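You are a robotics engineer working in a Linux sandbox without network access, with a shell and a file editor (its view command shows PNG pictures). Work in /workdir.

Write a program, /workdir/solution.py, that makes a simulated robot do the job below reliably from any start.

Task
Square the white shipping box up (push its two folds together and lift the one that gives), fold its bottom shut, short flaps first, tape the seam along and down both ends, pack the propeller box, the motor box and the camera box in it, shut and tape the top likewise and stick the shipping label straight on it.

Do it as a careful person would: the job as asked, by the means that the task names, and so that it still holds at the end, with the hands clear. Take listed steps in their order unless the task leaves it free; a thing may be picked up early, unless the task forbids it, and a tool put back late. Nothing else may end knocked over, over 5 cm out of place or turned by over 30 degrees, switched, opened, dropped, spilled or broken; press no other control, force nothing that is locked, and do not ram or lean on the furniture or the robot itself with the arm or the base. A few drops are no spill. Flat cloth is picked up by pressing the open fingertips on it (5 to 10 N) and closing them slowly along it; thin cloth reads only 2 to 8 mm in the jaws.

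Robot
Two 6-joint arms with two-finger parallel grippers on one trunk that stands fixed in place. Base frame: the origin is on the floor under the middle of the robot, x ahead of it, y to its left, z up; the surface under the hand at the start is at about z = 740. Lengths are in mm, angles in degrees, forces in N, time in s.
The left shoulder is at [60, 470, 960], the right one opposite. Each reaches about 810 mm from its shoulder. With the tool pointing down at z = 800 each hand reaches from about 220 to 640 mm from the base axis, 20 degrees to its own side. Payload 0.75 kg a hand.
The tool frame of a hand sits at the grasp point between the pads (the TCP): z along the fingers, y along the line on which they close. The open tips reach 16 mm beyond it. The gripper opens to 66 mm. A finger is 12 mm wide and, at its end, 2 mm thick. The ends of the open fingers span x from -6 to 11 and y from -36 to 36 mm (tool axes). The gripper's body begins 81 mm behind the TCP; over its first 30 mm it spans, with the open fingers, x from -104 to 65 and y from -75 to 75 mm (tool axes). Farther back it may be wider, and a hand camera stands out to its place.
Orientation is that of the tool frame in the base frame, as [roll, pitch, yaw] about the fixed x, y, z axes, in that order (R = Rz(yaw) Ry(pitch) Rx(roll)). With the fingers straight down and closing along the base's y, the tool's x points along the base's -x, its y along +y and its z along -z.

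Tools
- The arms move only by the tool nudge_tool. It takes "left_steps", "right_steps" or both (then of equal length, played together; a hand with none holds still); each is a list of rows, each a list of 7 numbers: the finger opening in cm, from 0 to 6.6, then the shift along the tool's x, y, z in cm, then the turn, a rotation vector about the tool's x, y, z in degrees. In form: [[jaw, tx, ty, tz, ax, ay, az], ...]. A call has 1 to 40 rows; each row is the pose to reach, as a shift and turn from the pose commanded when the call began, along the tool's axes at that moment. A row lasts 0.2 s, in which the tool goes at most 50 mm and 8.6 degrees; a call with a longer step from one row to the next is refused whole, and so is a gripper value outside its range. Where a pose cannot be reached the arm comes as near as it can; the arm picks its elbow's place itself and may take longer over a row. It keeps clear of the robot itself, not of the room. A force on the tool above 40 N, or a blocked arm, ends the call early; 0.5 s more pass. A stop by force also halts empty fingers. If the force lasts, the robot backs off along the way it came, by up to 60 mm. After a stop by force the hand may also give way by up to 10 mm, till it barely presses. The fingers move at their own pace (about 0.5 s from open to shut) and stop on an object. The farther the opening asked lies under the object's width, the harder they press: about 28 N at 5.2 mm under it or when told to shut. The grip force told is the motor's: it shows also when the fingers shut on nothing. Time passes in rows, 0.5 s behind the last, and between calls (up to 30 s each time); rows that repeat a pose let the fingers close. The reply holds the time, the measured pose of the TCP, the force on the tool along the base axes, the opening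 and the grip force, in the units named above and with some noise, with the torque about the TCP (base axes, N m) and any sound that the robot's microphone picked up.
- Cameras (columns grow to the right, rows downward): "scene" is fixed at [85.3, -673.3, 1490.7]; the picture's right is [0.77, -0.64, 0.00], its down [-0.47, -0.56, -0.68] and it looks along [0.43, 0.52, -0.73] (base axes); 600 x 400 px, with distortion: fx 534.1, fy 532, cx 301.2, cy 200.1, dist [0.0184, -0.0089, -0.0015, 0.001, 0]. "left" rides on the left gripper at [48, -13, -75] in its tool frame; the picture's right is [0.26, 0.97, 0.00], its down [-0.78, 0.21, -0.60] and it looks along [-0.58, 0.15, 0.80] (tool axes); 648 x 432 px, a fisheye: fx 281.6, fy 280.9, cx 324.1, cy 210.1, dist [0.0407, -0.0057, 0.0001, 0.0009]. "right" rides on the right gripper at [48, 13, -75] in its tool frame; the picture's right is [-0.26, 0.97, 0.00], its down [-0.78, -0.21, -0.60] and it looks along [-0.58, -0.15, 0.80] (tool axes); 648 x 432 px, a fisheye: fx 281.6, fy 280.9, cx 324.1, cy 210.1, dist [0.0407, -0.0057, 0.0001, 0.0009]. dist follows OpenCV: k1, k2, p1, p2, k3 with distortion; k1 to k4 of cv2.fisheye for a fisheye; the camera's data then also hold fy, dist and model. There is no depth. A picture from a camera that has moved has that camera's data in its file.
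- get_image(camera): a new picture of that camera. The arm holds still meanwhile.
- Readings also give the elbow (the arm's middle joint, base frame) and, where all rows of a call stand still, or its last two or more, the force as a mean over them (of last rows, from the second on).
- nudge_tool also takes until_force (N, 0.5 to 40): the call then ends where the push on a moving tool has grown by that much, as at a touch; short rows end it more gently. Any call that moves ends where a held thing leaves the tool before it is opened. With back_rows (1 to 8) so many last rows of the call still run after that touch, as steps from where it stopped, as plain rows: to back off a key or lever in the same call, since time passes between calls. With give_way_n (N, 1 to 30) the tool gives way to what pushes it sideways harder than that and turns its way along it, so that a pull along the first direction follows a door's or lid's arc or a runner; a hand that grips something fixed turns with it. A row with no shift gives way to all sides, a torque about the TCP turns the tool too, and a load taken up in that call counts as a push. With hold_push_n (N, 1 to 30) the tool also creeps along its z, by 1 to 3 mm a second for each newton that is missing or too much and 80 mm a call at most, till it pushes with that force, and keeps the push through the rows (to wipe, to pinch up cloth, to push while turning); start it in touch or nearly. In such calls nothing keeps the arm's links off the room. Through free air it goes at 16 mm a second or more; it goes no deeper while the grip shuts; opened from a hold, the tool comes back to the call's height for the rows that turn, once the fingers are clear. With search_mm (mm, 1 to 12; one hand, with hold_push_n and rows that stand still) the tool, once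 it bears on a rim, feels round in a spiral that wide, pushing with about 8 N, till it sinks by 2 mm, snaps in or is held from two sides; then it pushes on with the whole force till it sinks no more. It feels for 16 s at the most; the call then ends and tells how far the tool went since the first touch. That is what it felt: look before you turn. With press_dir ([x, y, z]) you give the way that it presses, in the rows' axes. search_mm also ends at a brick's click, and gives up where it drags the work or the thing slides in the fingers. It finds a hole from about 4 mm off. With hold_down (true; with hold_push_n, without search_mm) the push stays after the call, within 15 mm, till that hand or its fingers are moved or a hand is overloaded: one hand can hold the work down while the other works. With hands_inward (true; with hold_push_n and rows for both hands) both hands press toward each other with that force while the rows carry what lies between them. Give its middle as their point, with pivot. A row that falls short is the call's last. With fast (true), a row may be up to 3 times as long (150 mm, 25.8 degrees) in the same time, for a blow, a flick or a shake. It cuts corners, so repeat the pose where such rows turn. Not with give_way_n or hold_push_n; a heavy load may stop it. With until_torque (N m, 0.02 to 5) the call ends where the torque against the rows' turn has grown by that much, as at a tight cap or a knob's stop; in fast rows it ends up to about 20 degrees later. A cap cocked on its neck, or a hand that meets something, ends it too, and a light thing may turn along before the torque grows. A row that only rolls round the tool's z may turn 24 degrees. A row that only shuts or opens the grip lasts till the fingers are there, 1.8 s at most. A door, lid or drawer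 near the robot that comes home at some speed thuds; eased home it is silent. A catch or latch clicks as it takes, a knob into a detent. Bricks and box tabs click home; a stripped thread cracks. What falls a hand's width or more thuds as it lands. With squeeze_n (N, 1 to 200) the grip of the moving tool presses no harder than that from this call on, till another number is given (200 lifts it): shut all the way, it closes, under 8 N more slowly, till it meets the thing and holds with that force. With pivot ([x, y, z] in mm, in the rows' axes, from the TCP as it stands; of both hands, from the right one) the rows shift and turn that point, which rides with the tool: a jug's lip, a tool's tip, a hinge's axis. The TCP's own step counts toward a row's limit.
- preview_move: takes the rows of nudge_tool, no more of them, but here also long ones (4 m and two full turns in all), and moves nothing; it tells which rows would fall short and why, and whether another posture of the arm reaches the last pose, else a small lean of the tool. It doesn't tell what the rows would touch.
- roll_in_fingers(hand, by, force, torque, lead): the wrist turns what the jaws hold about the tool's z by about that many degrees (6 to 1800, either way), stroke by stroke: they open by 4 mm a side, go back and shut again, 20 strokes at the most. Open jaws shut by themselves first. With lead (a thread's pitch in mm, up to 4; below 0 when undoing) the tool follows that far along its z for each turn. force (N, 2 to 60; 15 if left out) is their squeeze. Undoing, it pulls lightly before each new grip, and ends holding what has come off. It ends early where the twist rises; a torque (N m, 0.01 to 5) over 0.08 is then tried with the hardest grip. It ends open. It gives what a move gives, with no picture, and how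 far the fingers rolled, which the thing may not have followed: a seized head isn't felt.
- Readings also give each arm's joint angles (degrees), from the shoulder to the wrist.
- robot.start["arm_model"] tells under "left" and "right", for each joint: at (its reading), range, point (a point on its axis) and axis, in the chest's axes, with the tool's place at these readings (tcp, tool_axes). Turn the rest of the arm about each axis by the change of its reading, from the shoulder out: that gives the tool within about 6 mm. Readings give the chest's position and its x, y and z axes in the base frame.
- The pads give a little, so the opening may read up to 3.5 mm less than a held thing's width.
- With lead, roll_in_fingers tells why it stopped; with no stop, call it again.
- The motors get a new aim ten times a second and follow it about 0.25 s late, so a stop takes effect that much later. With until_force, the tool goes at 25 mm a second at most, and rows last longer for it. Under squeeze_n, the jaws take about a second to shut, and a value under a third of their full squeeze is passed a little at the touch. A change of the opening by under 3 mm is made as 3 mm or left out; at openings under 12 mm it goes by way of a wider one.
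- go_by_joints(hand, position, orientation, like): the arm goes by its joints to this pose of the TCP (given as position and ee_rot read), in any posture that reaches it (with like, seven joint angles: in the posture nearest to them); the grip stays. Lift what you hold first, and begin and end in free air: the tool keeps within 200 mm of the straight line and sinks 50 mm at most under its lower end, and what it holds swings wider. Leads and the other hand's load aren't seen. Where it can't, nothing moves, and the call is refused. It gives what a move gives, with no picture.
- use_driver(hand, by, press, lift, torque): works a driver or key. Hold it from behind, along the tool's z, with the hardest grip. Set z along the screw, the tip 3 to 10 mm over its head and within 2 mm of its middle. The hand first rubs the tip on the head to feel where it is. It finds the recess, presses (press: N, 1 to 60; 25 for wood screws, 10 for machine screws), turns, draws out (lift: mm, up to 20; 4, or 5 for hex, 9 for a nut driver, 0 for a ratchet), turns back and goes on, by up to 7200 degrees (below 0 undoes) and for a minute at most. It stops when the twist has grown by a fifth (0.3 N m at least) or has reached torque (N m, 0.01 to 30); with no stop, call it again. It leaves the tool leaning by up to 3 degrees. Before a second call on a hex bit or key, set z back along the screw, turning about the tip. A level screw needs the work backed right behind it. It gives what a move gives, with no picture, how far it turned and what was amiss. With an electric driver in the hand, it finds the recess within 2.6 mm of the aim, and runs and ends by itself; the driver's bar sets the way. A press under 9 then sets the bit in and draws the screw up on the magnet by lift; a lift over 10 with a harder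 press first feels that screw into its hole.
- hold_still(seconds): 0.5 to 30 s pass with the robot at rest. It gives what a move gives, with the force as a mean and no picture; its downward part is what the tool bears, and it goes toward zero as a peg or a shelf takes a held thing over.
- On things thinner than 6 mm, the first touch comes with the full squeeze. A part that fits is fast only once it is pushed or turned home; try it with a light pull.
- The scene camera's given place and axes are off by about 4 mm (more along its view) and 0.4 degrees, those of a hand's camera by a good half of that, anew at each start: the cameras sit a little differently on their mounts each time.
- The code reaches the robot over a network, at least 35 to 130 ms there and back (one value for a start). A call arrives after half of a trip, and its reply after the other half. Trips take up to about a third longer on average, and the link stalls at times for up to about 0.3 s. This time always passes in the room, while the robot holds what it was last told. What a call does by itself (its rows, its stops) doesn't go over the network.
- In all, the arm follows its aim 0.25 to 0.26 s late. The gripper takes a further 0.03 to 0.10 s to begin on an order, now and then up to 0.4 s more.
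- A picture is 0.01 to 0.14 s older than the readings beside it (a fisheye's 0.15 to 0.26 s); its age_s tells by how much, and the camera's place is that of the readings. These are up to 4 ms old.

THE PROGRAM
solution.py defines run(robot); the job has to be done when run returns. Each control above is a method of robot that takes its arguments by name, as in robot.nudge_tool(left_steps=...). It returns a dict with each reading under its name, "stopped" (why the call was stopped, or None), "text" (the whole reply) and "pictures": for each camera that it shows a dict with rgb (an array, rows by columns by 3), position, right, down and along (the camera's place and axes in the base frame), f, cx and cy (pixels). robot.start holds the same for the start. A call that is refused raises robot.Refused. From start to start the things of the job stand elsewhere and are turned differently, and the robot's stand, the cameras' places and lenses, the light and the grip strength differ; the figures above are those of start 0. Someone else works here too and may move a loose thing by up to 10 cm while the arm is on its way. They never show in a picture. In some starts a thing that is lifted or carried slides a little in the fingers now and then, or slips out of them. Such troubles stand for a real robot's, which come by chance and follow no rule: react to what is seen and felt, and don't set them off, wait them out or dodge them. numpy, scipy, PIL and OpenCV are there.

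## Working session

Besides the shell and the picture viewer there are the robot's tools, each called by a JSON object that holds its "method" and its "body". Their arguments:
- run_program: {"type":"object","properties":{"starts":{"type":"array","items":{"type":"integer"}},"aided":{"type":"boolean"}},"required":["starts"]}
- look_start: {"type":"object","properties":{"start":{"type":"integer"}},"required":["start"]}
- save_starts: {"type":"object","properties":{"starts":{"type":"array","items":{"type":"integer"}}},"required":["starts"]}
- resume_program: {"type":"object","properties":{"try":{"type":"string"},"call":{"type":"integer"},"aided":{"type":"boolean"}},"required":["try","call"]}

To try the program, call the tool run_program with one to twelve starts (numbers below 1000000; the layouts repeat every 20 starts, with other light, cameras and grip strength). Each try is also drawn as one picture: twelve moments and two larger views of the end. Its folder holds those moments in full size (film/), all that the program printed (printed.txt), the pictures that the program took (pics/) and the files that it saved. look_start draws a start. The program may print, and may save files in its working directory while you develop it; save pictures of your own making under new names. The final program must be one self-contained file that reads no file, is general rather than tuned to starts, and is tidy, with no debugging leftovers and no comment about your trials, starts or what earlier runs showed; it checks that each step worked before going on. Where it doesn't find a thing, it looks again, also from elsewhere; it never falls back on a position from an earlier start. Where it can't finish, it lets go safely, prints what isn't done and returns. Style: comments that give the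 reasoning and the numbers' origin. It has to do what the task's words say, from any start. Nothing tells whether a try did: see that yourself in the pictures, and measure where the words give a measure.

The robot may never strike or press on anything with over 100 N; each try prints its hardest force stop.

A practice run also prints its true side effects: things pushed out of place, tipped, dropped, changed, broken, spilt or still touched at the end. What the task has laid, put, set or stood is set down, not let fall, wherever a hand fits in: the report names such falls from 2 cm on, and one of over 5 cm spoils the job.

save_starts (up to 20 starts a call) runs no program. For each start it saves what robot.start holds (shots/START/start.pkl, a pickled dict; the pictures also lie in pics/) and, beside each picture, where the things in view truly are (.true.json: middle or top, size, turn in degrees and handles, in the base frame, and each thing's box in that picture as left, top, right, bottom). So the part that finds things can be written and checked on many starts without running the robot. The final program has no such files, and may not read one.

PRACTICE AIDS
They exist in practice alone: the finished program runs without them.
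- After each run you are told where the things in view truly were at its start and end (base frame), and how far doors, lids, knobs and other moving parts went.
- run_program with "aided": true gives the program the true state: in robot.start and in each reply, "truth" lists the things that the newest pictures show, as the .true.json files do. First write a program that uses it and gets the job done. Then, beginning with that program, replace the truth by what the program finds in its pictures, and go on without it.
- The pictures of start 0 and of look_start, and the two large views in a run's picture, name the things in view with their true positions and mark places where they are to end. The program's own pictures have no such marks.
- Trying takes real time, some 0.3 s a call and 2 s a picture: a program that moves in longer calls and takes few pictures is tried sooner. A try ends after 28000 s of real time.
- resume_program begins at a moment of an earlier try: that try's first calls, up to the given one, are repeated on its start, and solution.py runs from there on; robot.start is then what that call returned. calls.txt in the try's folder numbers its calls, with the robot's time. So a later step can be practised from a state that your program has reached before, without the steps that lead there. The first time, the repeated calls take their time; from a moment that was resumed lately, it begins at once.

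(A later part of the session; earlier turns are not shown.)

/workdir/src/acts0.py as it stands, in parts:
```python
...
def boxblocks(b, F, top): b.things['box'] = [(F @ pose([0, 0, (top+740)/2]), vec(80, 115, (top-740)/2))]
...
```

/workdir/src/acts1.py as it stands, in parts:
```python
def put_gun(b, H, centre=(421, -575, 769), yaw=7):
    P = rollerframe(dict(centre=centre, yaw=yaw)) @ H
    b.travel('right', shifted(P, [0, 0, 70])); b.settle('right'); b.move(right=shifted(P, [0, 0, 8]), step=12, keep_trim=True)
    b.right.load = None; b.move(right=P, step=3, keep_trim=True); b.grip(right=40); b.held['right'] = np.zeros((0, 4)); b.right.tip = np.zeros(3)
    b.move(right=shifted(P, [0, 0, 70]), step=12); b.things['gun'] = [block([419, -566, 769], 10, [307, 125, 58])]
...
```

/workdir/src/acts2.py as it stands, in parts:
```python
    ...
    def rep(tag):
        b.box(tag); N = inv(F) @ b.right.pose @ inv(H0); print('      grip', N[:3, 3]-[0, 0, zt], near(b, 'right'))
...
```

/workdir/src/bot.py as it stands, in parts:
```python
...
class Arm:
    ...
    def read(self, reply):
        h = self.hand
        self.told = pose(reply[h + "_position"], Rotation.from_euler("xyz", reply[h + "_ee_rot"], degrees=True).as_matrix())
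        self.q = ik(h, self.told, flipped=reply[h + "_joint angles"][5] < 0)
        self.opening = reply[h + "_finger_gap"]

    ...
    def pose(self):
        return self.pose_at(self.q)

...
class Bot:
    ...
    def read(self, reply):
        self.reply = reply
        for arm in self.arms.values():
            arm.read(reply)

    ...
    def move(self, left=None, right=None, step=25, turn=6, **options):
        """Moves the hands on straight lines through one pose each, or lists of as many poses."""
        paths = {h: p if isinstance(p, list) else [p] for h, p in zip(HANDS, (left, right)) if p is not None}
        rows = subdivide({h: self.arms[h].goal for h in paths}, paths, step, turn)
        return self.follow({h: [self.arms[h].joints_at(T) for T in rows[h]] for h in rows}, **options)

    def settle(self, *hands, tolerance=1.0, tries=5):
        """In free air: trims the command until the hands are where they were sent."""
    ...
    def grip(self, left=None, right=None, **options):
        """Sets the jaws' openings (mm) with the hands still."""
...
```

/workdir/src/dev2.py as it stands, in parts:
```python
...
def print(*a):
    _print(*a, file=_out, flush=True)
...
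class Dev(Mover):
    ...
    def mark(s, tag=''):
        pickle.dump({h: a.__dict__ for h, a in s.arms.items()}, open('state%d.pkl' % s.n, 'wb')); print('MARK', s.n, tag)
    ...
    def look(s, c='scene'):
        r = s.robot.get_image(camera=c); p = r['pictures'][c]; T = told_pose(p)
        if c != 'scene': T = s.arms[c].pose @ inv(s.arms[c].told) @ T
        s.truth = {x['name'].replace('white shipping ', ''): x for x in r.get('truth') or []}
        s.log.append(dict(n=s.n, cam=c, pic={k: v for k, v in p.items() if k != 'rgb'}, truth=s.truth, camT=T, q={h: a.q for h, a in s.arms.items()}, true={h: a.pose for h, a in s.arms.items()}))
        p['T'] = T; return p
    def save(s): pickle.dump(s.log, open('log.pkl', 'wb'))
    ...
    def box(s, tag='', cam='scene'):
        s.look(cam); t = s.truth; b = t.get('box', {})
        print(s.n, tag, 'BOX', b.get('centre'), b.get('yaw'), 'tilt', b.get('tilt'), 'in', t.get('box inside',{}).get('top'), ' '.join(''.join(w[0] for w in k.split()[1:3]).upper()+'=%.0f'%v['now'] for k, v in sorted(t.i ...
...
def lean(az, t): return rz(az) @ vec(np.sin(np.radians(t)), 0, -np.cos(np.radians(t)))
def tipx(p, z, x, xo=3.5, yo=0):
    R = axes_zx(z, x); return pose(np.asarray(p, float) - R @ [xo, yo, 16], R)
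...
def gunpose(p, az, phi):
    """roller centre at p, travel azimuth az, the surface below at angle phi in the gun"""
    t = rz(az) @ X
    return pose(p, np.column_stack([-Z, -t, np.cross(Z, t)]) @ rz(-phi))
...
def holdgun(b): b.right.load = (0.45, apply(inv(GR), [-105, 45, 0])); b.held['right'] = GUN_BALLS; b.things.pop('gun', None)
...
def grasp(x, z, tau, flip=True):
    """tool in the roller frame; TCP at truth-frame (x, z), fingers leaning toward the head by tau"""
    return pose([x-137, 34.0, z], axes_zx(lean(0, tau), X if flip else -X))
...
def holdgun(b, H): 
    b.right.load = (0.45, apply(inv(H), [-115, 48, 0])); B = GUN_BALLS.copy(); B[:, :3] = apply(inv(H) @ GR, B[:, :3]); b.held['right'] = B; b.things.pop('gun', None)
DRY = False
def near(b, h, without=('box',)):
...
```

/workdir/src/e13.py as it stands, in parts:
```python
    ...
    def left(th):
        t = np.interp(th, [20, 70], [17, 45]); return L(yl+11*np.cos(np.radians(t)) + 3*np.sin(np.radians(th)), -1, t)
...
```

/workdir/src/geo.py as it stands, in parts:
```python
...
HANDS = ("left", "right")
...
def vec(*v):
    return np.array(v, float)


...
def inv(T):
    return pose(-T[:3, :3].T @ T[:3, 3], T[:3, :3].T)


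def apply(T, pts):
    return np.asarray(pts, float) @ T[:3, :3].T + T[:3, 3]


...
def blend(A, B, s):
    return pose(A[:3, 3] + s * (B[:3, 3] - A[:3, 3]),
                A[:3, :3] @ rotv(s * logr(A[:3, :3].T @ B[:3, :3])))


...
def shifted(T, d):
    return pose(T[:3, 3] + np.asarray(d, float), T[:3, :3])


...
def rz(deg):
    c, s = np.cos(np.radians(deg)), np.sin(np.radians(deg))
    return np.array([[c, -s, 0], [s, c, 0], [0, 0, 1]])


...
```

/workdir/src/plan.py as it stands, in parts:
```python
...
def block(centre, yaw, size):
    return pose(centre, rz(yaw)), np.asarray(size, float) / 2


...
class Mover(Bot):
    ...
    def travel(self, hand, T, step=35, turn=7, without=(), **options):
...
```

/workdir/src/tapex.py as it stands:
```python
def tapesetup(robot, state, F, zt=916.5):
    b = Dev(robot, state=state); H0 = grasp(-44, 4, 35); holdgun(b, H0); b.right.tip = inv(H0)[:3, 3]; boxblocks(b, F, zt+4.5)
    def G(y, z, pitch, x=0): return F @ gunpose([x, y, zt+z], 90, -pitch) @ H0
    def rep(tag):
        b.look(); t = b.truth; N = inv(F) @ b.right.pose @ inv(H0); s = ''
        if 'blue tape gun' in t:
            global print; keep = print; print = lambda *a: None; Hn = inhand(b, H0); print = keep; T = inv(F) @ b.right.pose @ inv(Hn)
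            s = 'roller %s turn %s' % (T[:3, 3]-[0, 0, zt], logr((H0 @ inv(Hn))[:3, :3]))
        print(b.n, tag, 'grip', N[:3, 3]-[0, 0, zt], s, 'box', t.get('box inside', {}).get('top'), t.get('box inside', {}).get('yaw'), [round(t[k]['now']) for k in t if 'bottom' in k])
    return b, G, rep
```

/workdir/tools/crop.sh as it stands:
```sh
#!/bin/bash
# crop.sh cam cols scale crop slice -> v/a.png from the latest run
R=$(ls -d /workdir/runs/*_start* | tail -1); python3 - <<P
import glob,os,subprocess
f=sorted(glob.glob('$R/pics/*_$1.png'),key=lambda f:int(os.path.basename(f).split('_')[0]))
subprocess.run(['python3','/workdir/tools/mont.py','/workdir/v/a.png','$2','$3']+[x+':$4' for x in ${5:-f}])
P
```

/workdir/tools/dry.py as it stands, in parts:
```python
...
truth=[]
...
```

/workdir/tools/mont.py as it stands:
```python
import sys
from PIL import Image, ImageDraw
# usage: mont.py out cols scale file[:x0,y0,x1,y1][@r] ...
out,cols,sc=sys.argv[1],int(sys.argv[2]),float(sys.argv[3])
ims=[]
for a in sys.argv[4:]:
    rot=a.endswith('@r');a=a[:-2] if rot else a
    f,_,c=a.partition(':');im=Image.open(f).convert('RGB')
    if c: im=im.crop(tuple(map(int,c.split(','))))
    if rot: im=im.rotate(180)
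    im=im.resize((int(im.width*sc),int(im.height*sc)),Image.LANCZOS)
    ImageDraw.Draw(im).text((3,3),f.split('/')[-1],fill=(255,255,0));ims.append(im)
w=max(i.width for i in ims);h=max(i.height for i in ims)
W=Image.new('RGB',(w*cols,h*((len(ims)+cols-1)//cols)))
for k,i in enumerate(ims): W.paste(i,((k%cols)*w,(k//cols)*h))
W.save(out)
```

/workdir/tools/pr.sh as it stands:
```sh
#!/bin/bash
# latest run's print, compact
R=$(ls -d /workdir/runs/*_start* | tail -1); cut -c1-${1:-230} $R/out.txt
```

View /workdir/v/a.png

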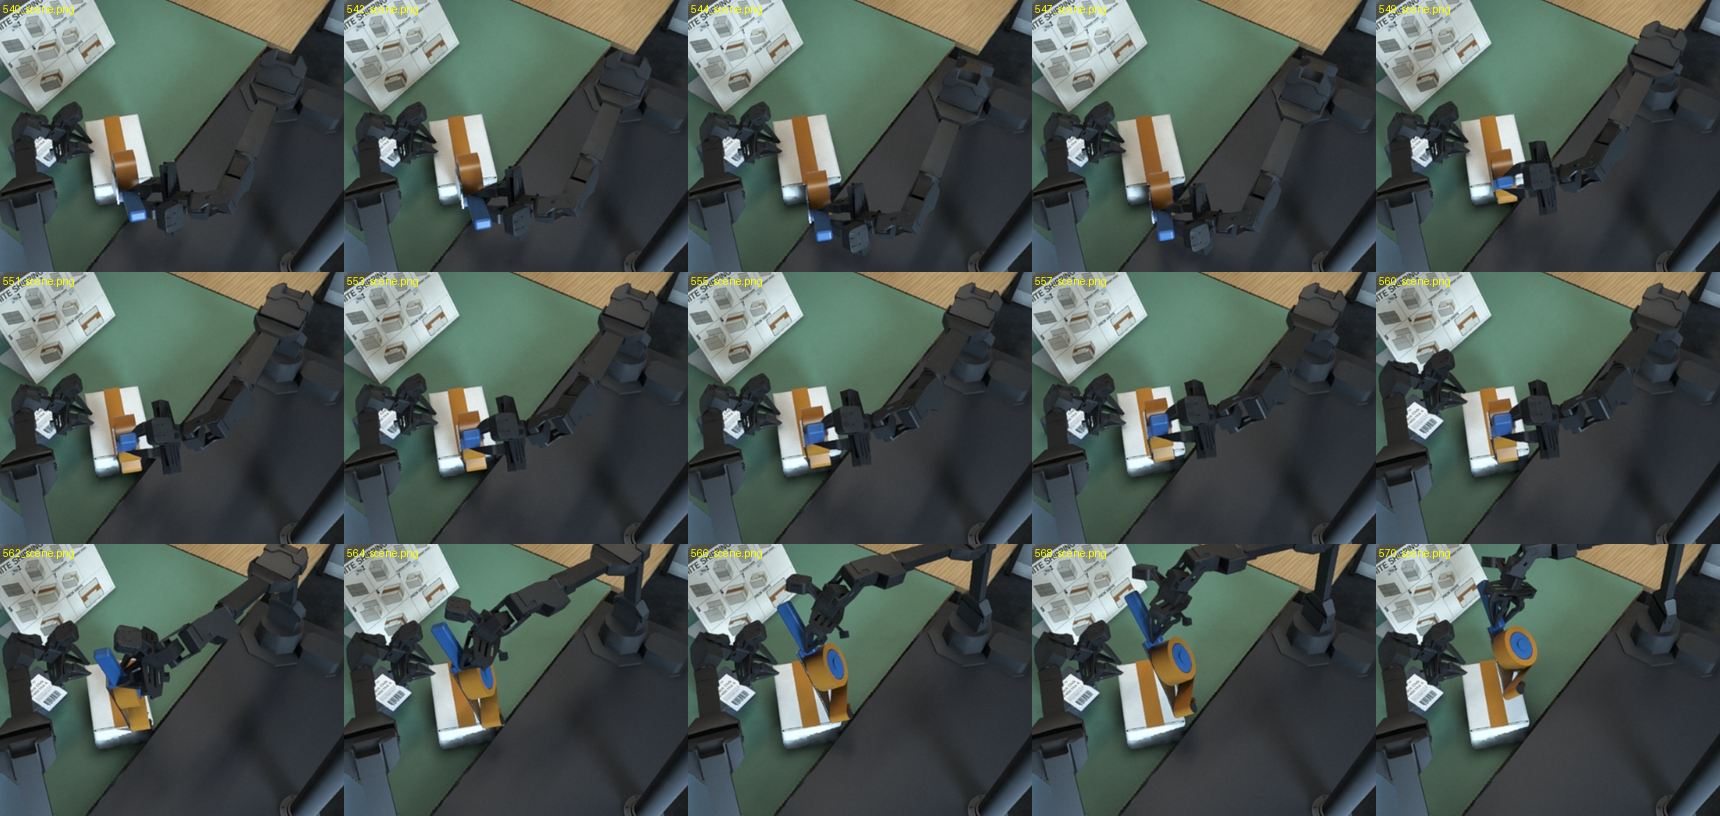

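```bash
cd /workdir && tools/crop.sh right 1 1.3 0,0,648,432 "f[-1:]"
```

```text
(no output)
```

View /workdir/v/a.png

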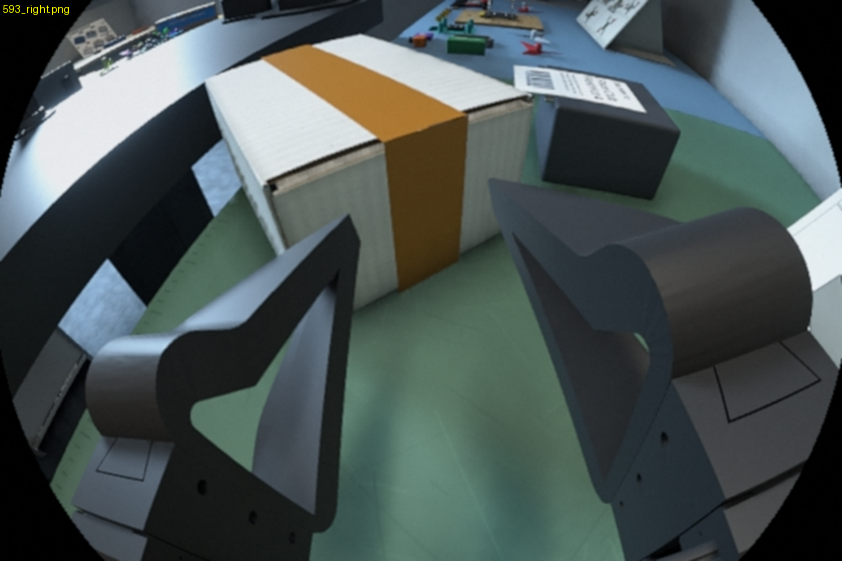

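```bash
cd /workdir && cat >> src/acts2.py <<'E'
def slide(b, F0, F1, force=13, z=800):
    def hands(F, out=0, dz=0):
        t = np.radians(50)
        return dict(left=F @ tipx([78.5+out+4.2, 0, z+dz], vec(-np.cos(t), 0, -np.sin(t)), vec(-np.sin(t), 0, np.cos(t))), right=F @ tipx([-78.5-out-3, 0, z+dz], lean(-30, 45), -Z))
    def go(Fs, f, out=0, dz=0, **kw):
        P = [hands(F, out, dz) for F in Fs]; a = Fs[-1][:3, 0]
        return b.move(left=[p['left'] for p in P], right=[p['right'] for p in P], push={'left': -f*a, 'right': f*a}, keep_trim=True, **kw)
    b.left.jaw, b.right.jaw = 66, 0; b.left.tip = b.right.tip = vec(3.5, 0, 16)
    for h, T in hands(F0, 20).items(): b.travel(h, T)
    b.settle(*HANDS); go([F0], 0, step=5); go([F0]*3, force); go([F0], force, 0, 16, step=5); b.box('lifted')
    go([blend(F0, F1, u) for u in np.linspace(0, 1, 8)[1:]], force, 0, 16, step=15); go([F1], force, 0, -3, step=4); go([F1]*3, 0); go([F1], 0, 20, step=6); b.box('moved')
def lab(b, tag, cam='scene'):
    b.look(cam); t = b.truth.get('shipping label'); print(b.n, tag, t and {k: v for k, v in t.items() if k not in ('name', 'size')}, 'tip', apply(b.left.pose, [3.5, 0, 16]), b.left.opening)
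E
cat > src/e38.py <<'E'
def run(robot):
    b = Dev(robot, state=('052_start10', 464)); F = pose([332, -22, 0], rz(46.5)); zt = 844.5; H0 = grasp(-44, 4, 35); holdgun(b, H0); boxblocks(b, F, zt+4.5)
    b.things['room'][2] = block([-260, 0, 1300], 0, [150, 200, 1000]); R = F[:3, :3]
    def G(y, z, pitch, x=0): return F @ gunpose([x, y, zt+z], 90, -pitch) @ H0
    def go(y, z, pitch, f, step=5, **kw):
        b.move(right=G(y, z, pitch), step=step, turn=3, push={'right': R @ vec(0, *f)}, keep_trim=True, **kw)
        N = inv(F) @ b.right.pose @ inv(H0); print(b.n, (y, z), 'grip', N[:3, 3]-[0, 0, zt], near(b, 'right'))
    b.move(left=shifted(b.left.goal, [0, 0, 25]), step=8); b.left.jaw = 30
    K2 = lambda z: F @ tipx([62, -10, zt+z], lean(180, 48), X, -2)
    b.travel('left', K2(40)); b.move(left=K2(3.5), step=8, push={'left': -20*Z})
    go(106, 14, 52, (3, -6), 6); go(124, 12, 55, (3, -4), 4); go(136, 3, 55, (2, -2), 4); go(134, -7, 55, (0, 0), 4); b.look()
    go(124, -7, 55, (-6, 0), 3); go(124, -25, 55, (-6, -3)); b.look(); go(124, -53, 55, (-6, -3)); b.look(); b.mark('down')
    go(137, -45, 55, (0, 0)); go(140, 10, 45, (0, 0), 8); go(140, 70, 30, (0, 0), 10); go(140, 110, 20, (0, 0), 10); b.look()
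    b.move(left=shifted(b.left.goal, [0, 0, 60]), step=12); put_gun(b, H0); b.look(); b.mark('taped')
    F1 = pose([355, -150, 0], rz(45)); slide(b, F, F1); boxblocks(b, F1, 849); b.mark('moved')
    b.left.jaw = 24; P = tipx([472, 85, 815], lean(0, 72), -Y); b.travel('left', shifted(P, -35*P[:3, 2])); b.settle('left'); b.look('left')
    b.move(left=P, step=5, keep_trim=True); b.settle('left'); lab(b, 'at', 'left'); b.mark('at label'); b.grip(left=0); lab(b, 'pinched', 'left')
    for d in ((0, 0, 12), (3, 0, 30), (10, 0, 55), (20, 0, 85), (20, 0, 130)):
        b.move(left=shifted(P, d), step=4, keep_trim=True); lab(b, d, 'left'); b.look()
    b.mark('label'); b.save()
E
./b.sh src/geo.py src/bot.py src/plan.py src/dev2.py src/acts0.py src/acts1.py src/acts2.py src/e38.py && V=1 python3 tools/dry.py runs/046_start10 | cut -c1-130
```

```text
built 737
469 (106, 14) grip [ -0. 106.  14.] 
470 (124, 12) grip [  0. 124.  12.] 
471 (136, 3) grip [  0. 136.   3.] room:25(b27)
472 (134, -7) grip [ -0. 134.  -7.] room:20(b29)
474 (124, -7) grip [  0. 124.  -7.] 
475 (124, -25) grip [ -0. 124. -25.] room:18(b30)
477 (124, -53) grip [  0. 124. -53.] room:1(b30)
MARK 478 down
479 (137, -45) grip [  0. 137. -45.] room:-3(b30)
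480 (140, 10) grip [ -0. 140.  10.] room:25(b27)
481 (140, 70) grip [ -0. 140.  70.] 
482 (140, 110) grip [  0. 140. 110.] 
MARK 491 taped
WARN 497 left [-44.  68.  31. -35.  87. -81.] [-44.  74.  18. -35.  91. -86.] [412. -27. 826.]
WARN 498 left [-47.  78.  11. -35.  93. -90.] [-47.  78.  11. -35.  92. -90.] [390. -49. 823.]
WARN 499 left [-47.  79.  11. -35.  91. -89.] [-47.  79.  11. -35.  91. -89.] [390. -49. 808.]
WARN 500 left [-47.  79.  11. -35.  91. -89.] [-47.  79.  11. -35.  92. -89.] [392. -48. 810.]
MARK 502 moved
WARN 502 left [-45.  79.  11. -35.  93. -88.] [-46.  77.  13. -30.  92. -83.] [408. -31. 811.]
507 at {'centre': [515.0, 85.0, 815.0], 'yaw': -90.0, 'tilt': 0, 'foot_top_z': [814.0, 816.0]} tip [472.  85. 815.] 39.2
MARK 507 at label
509 pinched {'centre': [515.0, 85.0, 815.0], 'yaw': -90.0, 'tilt': 0, 'foot_top_z': [814.0, 816.0]} tip [472.  85. 815.] 39.2
511 (0, 0, 12) {'centre': [515.0, 85.0, 815.0], 'yaw': -90.0, 'tilt': 0, 'foot_top_z': [814.0, 816.0]} tip [472.  85. 827.] 39.2
514 (3, 0, 30) {'centre': [515.0, 85.0, 815.0], 'yaw': -90.0, 'tilt': 0, 'foot_top_z': [814.0, 816.0]} tip
left [-73.  13.  11. -43.  22. -90.] [-37.  79. 116. 108.  94. 150.]
right [ -35.    4.   38. -104.   22.   27.] [101.  60. 148. 113.  82. 152.]
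```

```bash
cd /workdir && python3 - <<'E'
s=open('src/acts2.py').read()
i=s.index('def slide'); j=s.index('def lab(')
s=s[:i]+'''def slide(b, F0, F1, force=10, z=812):
    def hands(F, out=0, dz=0):
        return {h: F @ tipx([0, s*(113.5+out+4.5), z+dz], lean(-90*s, 35), Z) for h, s in zip(HANDS, (1, -1))}
    def go(Fs, f, out=0, dz=0, **kw):
        P = [hands(F, out, dz) for F in Fs]; a = Fs[-1][:3, 1]
        return b.move(left=[p['left'] for p in P], right=[p['right'] for p in P], push={'left': -f*a, 'right': f*a}, keep_trim=True, **kw)
    b.left.jaw, b.right.jaw = 66, 66; b.left.tip = b.right.tip = vec(3.5, 0, 16)
    for h, T in hands(F0, 20).items(): b.travel(h, T)
    b.settle(*HANDS); go([F0], 0, step=5); go([F0]*3, force); go([F0], force, 0, 8, step=5); b.box('lifted')
    go([blend(F0, F1, u) for u in np.linspace(0, 1, 8)[1:]], force, 0, 8, step=15); go([F1], force, 0, -3, step=4); go([F1]*3, 0); go([F1], 0, 20, step=6); b.box('moved')
'''+s[j:]
open('src/acts2.py','w').write(s)
E
./b.sh src/geo.py src/bot.py src/plan.py src/dev2.py src/acts0.py src/acts1.py src/acts2.py src/e38.py && python3 tools/dry.py runs/046_start10 | cut -c1-130
```

```text
built 736

left [-80.  12.  55. -43.  20. -75.] [-40.  53. 126. 108.  87. 150.]
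right [-35.   4.  38. -72.  22.  27.] [101.  60. 143. 113.  82.  68.]
```

{"method": "resume_program", "body": {"try": "052_start10", "call": 464, "aided": true}}

```text
start 10: the program ran to its end; ended at 974 s after 72 calls; force stops 2, the hardest at 40 N; side effects: parcel label is still touched; picture: runs/054_start10/film.png
truly, at the start (base frame, mm): white shipping box middle [383.0, -180.0, 742.0], turned -90.0 degrees; propeller box middle [393.0, 55.0, 755.0], turned -88.0 degrees; white shipping box inside top [338.0, -180.0, 818.0], turned -90.0 degrees; motor box middle [300.0, 5.0, 760.0], turned -86.0 degrees; camera box middle [284.0, 125.0, 757.0], turned -41.0 degrees; shipping label middle [515.0, 85.0, 815.0], turned -90.0 degrees; white shipping box back wall middle [383.0, -330.0, 751.0], turned to 178.0 degrees (shut 90.0, open 0.0); white shipping box back bottom flap middle [294.0, -330.0, 751.0], turned to 0.0 degrees (shut 90.0, open 0.0); white shipping box back top flap middle [472.0, -330.0, 751.0], turned to 0.0 degrees (shut 90.0, open 0.0); white shipping box left wall middle [383.0, -145.0, 748.0], turned to 2.0 degrees (shut 90.0, open 0.0); white shipping box front bottom flap middle [294.0, -180.0, 742.0], turned to 0.0 degrees (shut 90.0, open 0.0); white shipping box front top flap middle [472.0, -180.0, 742.0], turned to 0.0 degrees (shut 90.0, open 0.0); white shipping box left bottom flap middle [298.0, -145.0, 748.0], turned to 0.0 degrees (shut 90.0, open 0.0); white shipping box left top flap middle [468.0, -145.0, 748.0], turned to 0.0 degrees (shut 90.0, open 0.0); blue tape gun middle [419.0, -566.0, 769.0], turned 10.0 degrees; label feeder middle [541.0, 85.0, 777.0], turned -90.0 degrees
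truly, at the end (base frame, mm): white shipping box middle [364.0, -153.0, 792.0], turned 133.0 degrees; shipping label middle [530.0, 95.0, 915.0], turned -89.0 degrees; white shipping box left wall middle [497.0, -181.0, 792.0], turned to 89.6 degrees (shut 90.0, open 0.0); white shipping box left top flap middle [470.0, -154.0, 839.0], turned to 89.9 degrees (shut 90.0, open 0.0); white shipping box front top flap middle [392.0, -127.0, 843.0], turned to 90.2 degrees (shut 90.0, open 0.0); label feeder middle [541.0, 85.0, 777.0], turned -90.0 degrees; white shipping box back top flap middle [448.0, -73.0, 843.0], turned to 90.1 degrees (shut 90.0, open 0.0); white shipping box right top flap middle [370.0, -46.0, 839.0], turned to 89.9 degrees (shut 90.0, open 0.0); white shipping box right wall middle [344.0, -18.0, 792.0], turned to 89.6 degrees (shut 90.0, open 0.0); leaflet middle [774.0, -245.0, 873.0], turned -90.0 degrees; blue tape gun middle [423.0, -576.0, 769.0], turned 6.0 degrees; red trainer propeller middle [531.0, 500.0, 750.0], turned 0.0 degrees
truly, parts that move: white shipping box back wall turns from 90 (shut) to 0 (open) degrees: 178 at the start, 90.3 to 178 on the way, 90.4 at the end; white shipping box back bottom flap turns from 90 (shut) to 0 (open) degrees: 0 at the start, 0 to 90 on the way, 90 at the end; white shipping box back top flap turns from 90 (shut) to 0 (open) degrees: 0 at the start, 0 to 90.3 on the way, 90.1 at the end; white shipping box left wall turns from 90 (shut) to 0 (open) degrees: 2 at the start, 2 to 89.6 on the way, 89.6 at the end; white shipping box front bottom flap turns from 90 (shut) to 0 (open) degrees: 0 at the start, 0 to 0 on the way, 0 at the end; white shipping box front top flap turns from 90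 (shut) to 0 (open) degrees: 0 at the start, 0 to 90.3 on the way, 90.2 at the end; white shipping box left bottom flap turns from 90 (shut) to 0 (open) degrees: 0 at the start, 0 to 0 on the way, 0 at the end; white shipping box left top flap turns from 90 (shut) to 0 (open) degrees: 0 at the start, 0 to 90.2 on the way, 89.9 at the end
```

```bash
cd /workdir; tools/pr.sh 200 | sed 's/BB=90.*RW=90//' ; tools/crop.sh scene 6 1.0 120,130,400,380 "f[-12:]"; cp v/a.png v/b.png; tools/crop.sh left 4 0.65 0,0,648,432 "f[-8:]"
```

```text
call 468 STOP  ['heard: rip, rip, rip, rip, rip']
469 (106, 14) grip [ -2.9 111.3  12.3] 
470 (124, 12) grip [ -4.  132.4   5.8] 
471 (136, 3) grip [ -2.8 142.1  -1.6] room:17(b27)
472 (134, -7) grip [ -0.6 136.8  -7.2] room:18(b29)
474 (124, -7) grip [ -0.3 125.6  -7. ] 
475 (124, -25) grip [ -0.9 125.9 -27.7] room:16(b30)
477 (124, -53) grip [ -1.4 125.7 -55.8] room:-0(b30)
MARK 478 down
479 (137, -45) grip [ -1.8 138.6 -46.1] room:-5(b30)
call 480 STOP stopped in row 3 (right hand): the force on the tool passed its limit at 40 N (the readings are from after the []
481 (140, 10) grip [ -4.5 134.9 -61.2] room:-9(b30)
call 482 STOP stopped in row 3 (right hand): the force on the tool passed its limit at 40 N (the readings are from after the []
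483 (140, 70) grip [ -7.4 132.9 -69.2] room:-10(b26)
call 484 STOP  ['heard: snap']
484 (140, 110) grip [ -0.7 140.1 107. ] 
MARK 494 taped
call 497 STOP  ["left hand out of reach, approached as far as the arm can: row 1 (row 1: the arm would meet the robot's body; short by 5.0 mm and 1.0 degrees"]
call 498 STOP  ["left hand out of reach, approached as far as the arm can: row 1 (row 1: the arm would meet the robot's body; short by 12.0 mm and 2.0 degree"]
call 499 STOP  ["left hand out of reach, approached as far as the arm can: row 1 (row 1: the arm would meet the robot's body; short by 13.0 mm and 1.0 degree"]
call 500 STOP  ["left hand out of reach, approached as far as the arm can: row 1 (row 1: the arm would meet the robot's body; short by 12.0 mm and 1.0 degree"]
call 501 STOP  ["left hand out of reach, approached as far as the arm can: row 1 (row 1: the arm would meet the robot's body; short by 12.0 mm and 2.0 degree"]
505 lifted BOX [283.0, -80.0, 792.0] 136.0 tilt 90 in None BT=90 BW=90 FT=90 LT=90 RB=90 RT=90 RW=90
510 moved BOX [364.0, -153.0, 792.0] 133.0 tilt 90 in None BT=90 BW=90 FT=90 RB=90 RT=90 RW=90
MARK 510 moved
519 at {'centre': [515.0, 85.0, 815.0], 'yaw': -90.0, 'tilt': 0, 'foot_top_z': [814.0, 816.0]} tip [471.8  84.2 815.3] 23.8
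MARK 519 at label
521 pinched {'centre': [515.0, 85.0, 820.0], 'yaw': -90.0, 'tilt': 0, 'foot_top_z': [815.0, 824.0]} tip [473.   84.1 819.1] 0.4
523 (0, 0, 12) {'centre': [514.0, 88.0, 823.0], 'yaw': -90.0, 'tilt': 6, 'foot_top_z': [815.0, 831.0]} tip [472.   87.  825.6] 0.0
526 (3, 0, 30) {'centre': [517.0, 90.0, 832.0], 'yaw': -89.0, 'tilt': 18, 'foot_top_z': [815.0, 848.0]} tip [476.3  88.7 842.5] 0.0
529 (10, 0, 55) {'centre': [520.0, 92.0, 845.0], 'yaw': -89.0, 'tilt': 33, 'foot_top_z': [817.0, 873.0]} tip [484.9  90.2 867. ] 0.0
532 (20, 0, 85) {'centre': [530.0, 94.0, 871.0], 'yaw': -89.0, 'tilt': 33, 'foot_top_z': [843.0, 899.0]} tip [494.4  91.7 892.8] 0.0
535 (20, 0, 130) {'centre': [530.0, 95.0, 915.0], 'yaw': -89.0, 'tilt': 33, 'foot_top_z': [887.0, 943.0]} tip [494.2  92.7 936.8] 0.0
MARK 536 label
```

View /workdir/v/b.png

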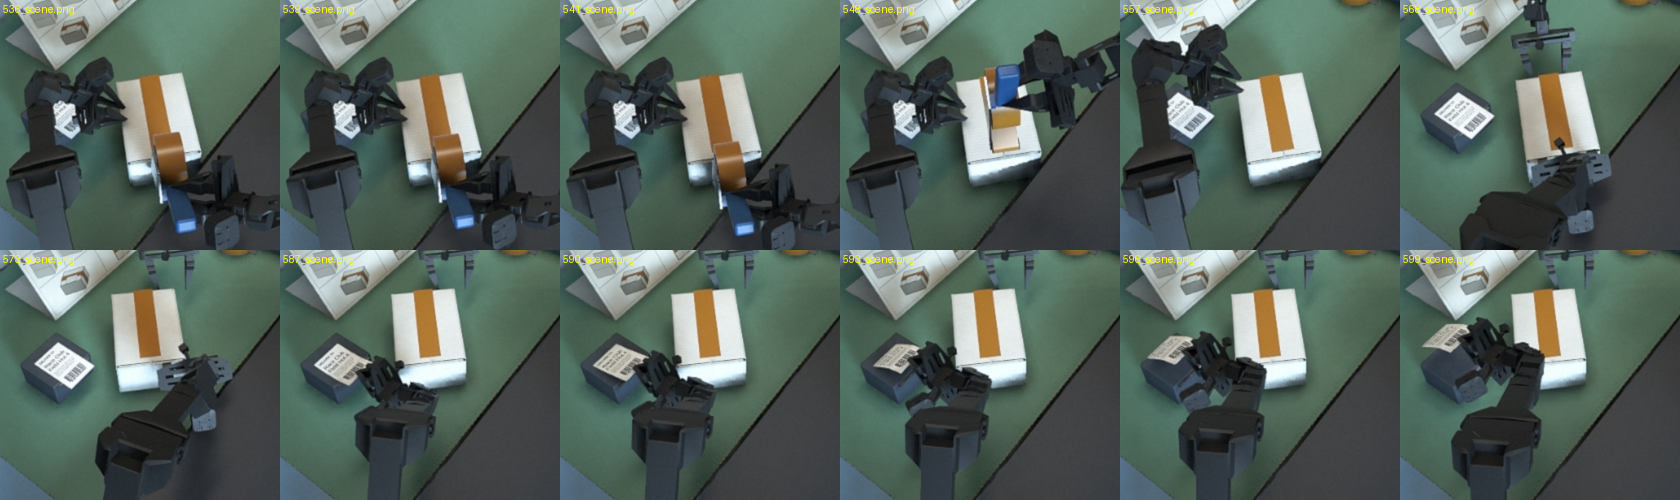

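View /workdir/v/a.png

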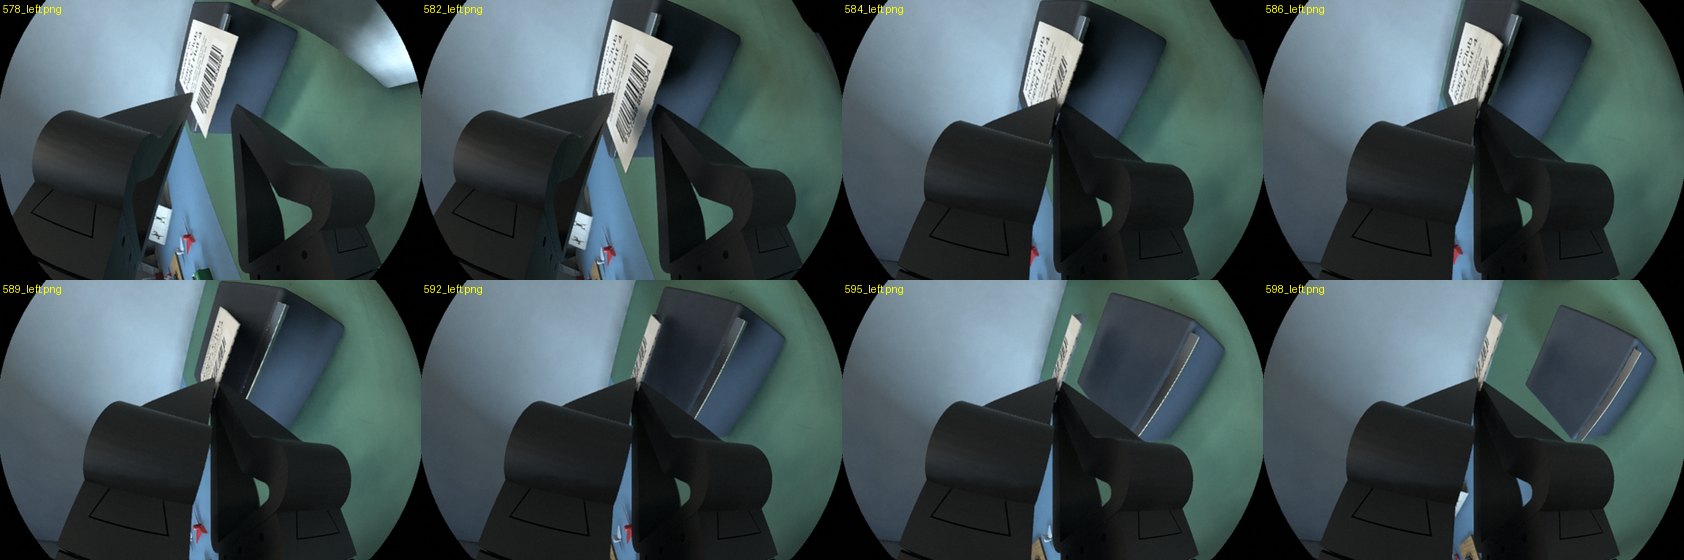

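```bash
cd /workdir
cat > src/e39.py <<'E'
def run(robot):
    b = Dev(robot, state=('054_start10', 536)); F = pose([420, -100.6, 0], rz(43)); top = 848.0; boxblocks(b, F, 849); b.things['room'][2] = block([-260, 0, 1300], 0, [150, 200, 1000])
    b.held['left'] = np.array([[0, 10, 50, 38], [0, 20, 85, 38]])
    def L(y, z, t): return F @ tipx([32, y, top+z], lean(-90, 90-t), -X)
    def Rr(y, z): return F @ tipx([32, y, top+z], lean(90, 25), -Y)
    def tell(tag):
        b.look(); t = b.truth.get('shipping label'); print(b.n, tag, t and (apply(inv(F), t['centre']), t['yaw'], t['tilt'], t['foot_top_z']), 'tip', apply(inv(F) @ b.left.pose, [3.5, 0, 16]), b.truth.get('box', {}).get('centre'))
    b.travel('left', L(22, 100, 20), without=['box']); b.settle('left'); tell('above'); b.look('left')
    b.right.jaw = 50; b.right.tip = vec(3.5, 0, 16); b.travel('right', Rr(-95, 50)); b.look('right')
    for a in (36, 30, 22, 14, 7, 2):
        b.move(left=L(-57+100*np.cos(np.radians(a)), 100*np.sin(np.radians(a)), np.interp(a, [2, 36], [31, 20])), step=4, keep_trim=True); b.settle('left'); tell(a)
    b.look('right'); b.mark('laid')
    b.move(right=Rr(-20, 25), step=10); b.move(right=Rr(-20, -1), step=4, push={'right': -8*Z}); tell('pressed'); b.look('right')
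    b.left.jaw = 12; b.move(left=[L(43+3, 2+5, 31)]*4, keep_trim=True); tell('open'); b.look('right')
    for y in (55, 70, 95): b.move(left=L(y, 8, 31), step=3, keep_trim=True); tell(y); b.look('right')
    b.move(left=L(120, 60, 31)); b.move(right=Rr(-20, 15), step=6); tell('free'); b.look('right')
    for y in (-48, 10, 30, 50):
        b.move(right=Rr(y, 15), step=10); b.move(right=Rr(y, -1), step=4, push={'right': -8*Z}); b.move(right=Rr(y, 15), step=6); tell(y)
    b.move(right=Rr(-100, 60)); b.look('right'); b.look('left'); tell('end'); b.save()
E
./b.sh src/geo.py src/bot.py src/plan.py src/dev2.py src/acts0.py src/acts1.py src/acts2.py src/e39.py && python3 tools/dry.py runs/054_start10 | cut -c1-130
```

```text
built 735

left [-63.  20.  93. 104.  16. 116.] [-60.  37. 113. 155.  52. 147.]
right [  12.   41.   41.   25.   73. -108.] [42. 50. 79. 36. 95. 41.]
```

{"method": "resume_program", "body": {"try": "054_start10", "call": 536, "aided": true}}

```text
start 10: the program ran to its end; ended at 1053 s after 82 calls; force stops 2, the hardest at 40 N; side effects: none; picture: runs/055_start10/film.png
truly, at the start (base frame, mm): white shipping box middle [383.0, -180.0, 742.0], turned -90.0 degrees; propeller box middle [393.0, 55.0, 755.0], turned -88.0 degrees; white shipping box inside top [338.0, -180.0, 818.0], turned -90.0 degrees; motor box middle [300.0, 5.0, 760.0], turned -86.0 degrees; camera box middle [284.0, 125.0, 757.0], turned -41.0 degrees; shipping label middle [515.0, 85.0, 815.0], turned -90.0 degrees; white shipping box back wall middle [383.0, -330.0, 751.0], turned to 178.0 degrees (shut 90.0, open 0.0); white shipping box back bottom flap middle [294.0, -330.0, 751.0], turned to 0.0 degrees (shut 90.0, open 0.0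); white shipping box back top flap middle [472.0, -330.0, 751.0], turned to 0.0 degrees (shut 90.0, open 0.0); white shipping box left wall middle [383.0, -145.0, 748.0], turned to 2.0 degrees (shut 90.0, open 0.0); white shipping box front bottom flap middle [294.0, -180.0, 742.0], turned to 0.0 degrees (shut 90.0, open 0.0); white shipping box front top flap middle [472.0, -180.0, 742.0], turned to 0.0 degrees (shut 90.0, open 0.0); white shipping box left bottom flap middle [298.0, -145.0, 748.0], turned to 0.0 degrees (shut 90.0, open 0.0); white shipping box left top flap middle [468.0, -145.0, 748.0], turned to 0.0 degrees (shut 90.0, open 0.0); blue tape gun middle [419.0, -566.0, 769.0], turned 10.0 degrees; label feeder middle [541.0, 85.0, 777.0], turned -90.0 degrees
truly, at the end (base frame, mm): white shipping box middle [363.0, -150.0, 793.0], turned 134.0 degrees; shipping label middle [442.0, -75.0, 846.0], turned -138.0 degrees; white shipping box left top flap middle [469.0, -151.0, 839.0], turned to 89.8 degrees (shut 90.0, open 0.0); white shipping box left wall middle [496.0, -178.0, 793.0], turned to 89.6 degrees (shut 90.0, open 0.0); white shipping box back top flap middle [447.0, -70.0, 843.0], turned to 90.1 degrees (shut 90.0, open 0.0); white shipping box front top flap middle [391.0, -124.0, 843.0], turned to 90.1 degrees (shut 90.0, open 0.0); white shipping box right top flap middle [368.0, -44.0, 839.0], turned to 89.8 degrees (shut 90.0, open 0.0); white shipping box back wall middle [474.0, -44.0, 792.0], turned to 90.4 degrees (shut 90.0, open 0.0); white shipping box right wall middle [342.0, -16.0, 793.0], turned to 89.6 degrees (shut 90.0, open 0.0); label feeder middle [541.0, 85.0, 777.0], turned -90.0 degrees; leaflet middle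 [774.0, -245.0, 873.0], turned -90.0 degrees; blue tape gun middle [428.0, -575.0, 769.0], turned 6.0 degrees
truly, parts that move: white shipping box back wall turns from 90 (shut) to 0 (open) degrees: 178 at the start, 90.3 to 178 on the way, 90.4 at the end; white shipping box back bottom flap turns from 90 (shut) to 0 (open) degrees: 0 at the start, 0 to 0 on the way, 0 at the end; white shipping box back top flap turns from 90 (shut) to 0 (open) degrees: 0 at the start, 0 to 90.3 on the way, 90.1 at the end; white shipping box left wall turns from 90 (shut) to 0 (open) degrees: 2 at the start, 2 to 89.6 on the way, 89.6 at the end; white shipping box front bottom flap turns from 90 (shut) to 0 (open) degrees: 0 at the start, 0 to 0 on the way, 0 at the end; white shipping box front top flap turns from 90 (shut) to 0 (open) degrees: 0 at the start, 0 to 90.3 on the way, 90.1 at the end; white shipping box left bottom flap turns from 90 (shut) to 0 (open) degrees: 0 at the start, 0 to 0 on the way, 0 at the end; white shipping box left top flap turns from 90 (shut) to 0 (open) degrees: 0 at the start, 0 to 90.2 on the way, 89.8 at the end
```

```bash
cd /workdir && tools/pr.sh 200 ; tools/crop.sh right 4 0.65 0,0,648,432 "f[-9:]+f[-1:]"; cp v/a.png v/b.png; tools/crop.sh scene 6 1.3 170,150,370,330 "f[-18:]"
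```

```text
543 above (array([ 33.4, -12.6, 924. ]), -137.0, 35, [894.0, 953.0]) tip [ 32.5  22.5 946.8] [365.0, -152.0, 792.0]
550 36 (array([ 31.9, -11.2, 884. ]), -138.0, 35, [855.0, 914.0]) tip [ 31.5  23.9 907.1] [365.0, -152.0, 792.0]
556 30 (array([ 31.7,  -5.5, 875. ]), -138.0, 36, [845.0, 906.0]) tip [ 31.7  29.5 898.5] [365.0, -152.0, 793.0]
563 22 (array([ 35.3,  -4.7, 869. ]), -137.0, 27, [845.0, 894.0]) tip [ 34.3  34.8 885.4] [365.0, -152.0, 793.0]
566 14 (array([ 32.3,  -2. , 862. ]), -138.0, 18, [845.0, 880.0]) tip [ 31.7  40.1 872. ] [365.0, -152.0, 793.0]
570 7 (array([ 33. ,   0.2, 857. ]), -138.0, 5, [845.0, 869.0]) tip [ 32.6  42.4 860. ] [364.0, -152.0, 793.0]
577 2 (array([ 32.3,  -0.6, 854. ]), -138.0, 0, [845.0, 864.0]) tip [ 32.1  41.9 855.1] [364.0, -153.0, 793.0]
MARK 578 laid
581 pressed (array([ 32.3,  -0.6, 854. ]), -138.0, 0, [845.0, 864.0]) tip [ 32.2  41.3 855. ] [364.0, -153.0, 793.0]
584 open (array([ 33.5,   3.7, 849. ]), -138.0, 0, [845.0, 853.0]) tip [ 33.8  47.6 850.5] [363.0, -151.0, 793.0]
587 55 (array([ 33.5,   3.7, 847. ]), -138.0, 0, [845.0, 849.0]) tip [ 32.8  56.  850.3] [363.0, -151.0, 793.0]
590 70 (array([ 33.5,   3.7, 846. ]), -138.0, 0, [845.0, 847.0]) tip [ 32.4  72.6 850.6] [363.0, -150.0, 793.0]
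593 95 (array([ 33.5,   3.7, 846. ]), -138.0, 0, [845.0, 847.0]) tip [ 30.4  98.8 850.3] [363.0, -150.0, 793.0]
597 free (array([ 33.5,   3.7, 846. ]), -138.0, 0, [845.0, 847.0]) tip [ 32.6 100.  996.1] [363.0, -151.0, 793.0]
602 -48 (array([ 33.5,   3.7, 846. ]), -138.0, 0, [845.0, 847.0]) tip [ 32.2 100.6 996.3] [363.0, -151.0, 793.0]
606 10 (array([ 33.5,   3.7, 846. ]), -138.0, 0, [845.0, 847.0]) tip [ 31.9 101.1 996.9] [363.0, -150.0, 793.0]
610 30 (array([ 33.5,   3.7, 846. ]), -138.0, 0, [845.0, 846.0]) tip [ 31.8 101.4 997.6] [363.0, -150.0, 793.0]
614 50 (array([ 33.5,   3.7, 846. ]), -138.0, 0, [845.0, 846.0]) tip [ 31.3 103.4 994.7] [363.0, -150.0, 793.0]
618 end (array([ 33.5,   3.7, 846. ]), -138.0, 0, [845.0, 846.0]) tip [ 31.7 103.1 995.7] [363.0, -150.0, 793.0]
```

View /workdir/v/b.png

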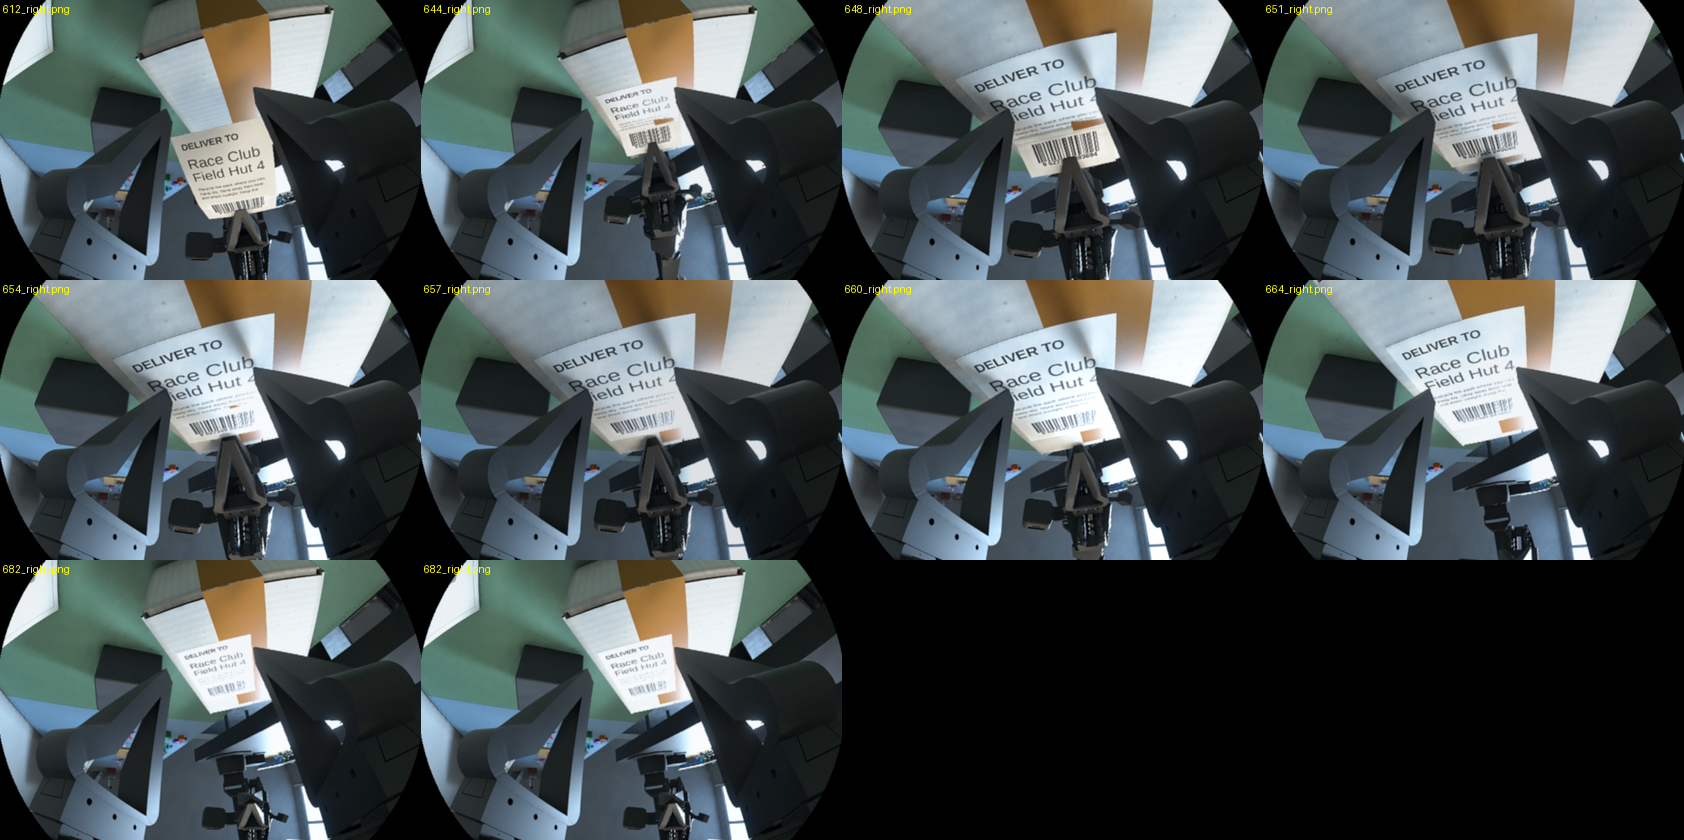

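```bash
cd /workdir
cat > src/e40.py <<'E'
def run(robot):
    F = pose([332, -22, 0], rz(46.5)); zt = 843; b, G, rep = tapesetup(robot, ('052_start10', 464), F, zt); H0 = grasp(-44, 4, 35)
    b.things['room'][2] = block([-260, 0, 1300], 0, [150, 200, 1000]); R = F[:3, :3]
    def go(y, z, pitch, f, step=5, **kw):
        b.move(right=G(y, z, pitch), step=step, turn=3, push={'right': R @ vec(0, *f)}, keep_trim=True, **kw)
        print(b.n, (y, z), 'F', R.T @ b.reply['right_force'], near(b, 'right'))
        if not DRY: rep('')
    b.move(left=shifted(b.left.goal, [0, 0, 25]), step=8); b.left.jaw = 30
    K2 = lambda z: F @ tipx([62, -10, zt+z], lean(180, 48), X, -2)
    b.travel('left', K2(40)); b.move(left=K2(3.5), step=8, push={'left': -20*Z})
    go(90, 13, 52, (2, -7), 6); go(104, 13, 55, (2, -7), 3); go(112, 12, 55, (2, -7), 2); go(120, 9, 55, (1, -7), 2); go(126, 3, 55, (0, -6), 2); go(127, -3, 55, (-2, -4), 2)
    go(124, -8, 55, (-7, -2), 2); go(124, -28, 55, (-7, -3), 4); go(124, -53, 55, (-7, -3), 4); b.mark('down')
    go(134, -53, 55, (0, 0)); go(134, -43, 55, (0, 0), 2); go(134, -20, 55, (0, 0), 3); go(134, 30, 45, (0, 0), 5); go(134, 70, 30, (0, 0), 8); go(134, 110, 20, (0, 0), 10); b.look(); b.save()
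E
./b.sh src/geo.py src/bot.py src/plan.py src/dev2.py src/acts0.py src/tapex.py src/acts1.py src/acts2.py src/e40.py && python3 tools/dry.py runs/054_start10 | cut -c1-130
```

```text
built 739

left [-73.  14.  57. -43.  22. -75.] [-40.  53. 116.  61.  85. 111.]
right [ 68.   6.  41. -72.  33.  34.] [100.  60. 105. -50.  80.  56.]
```

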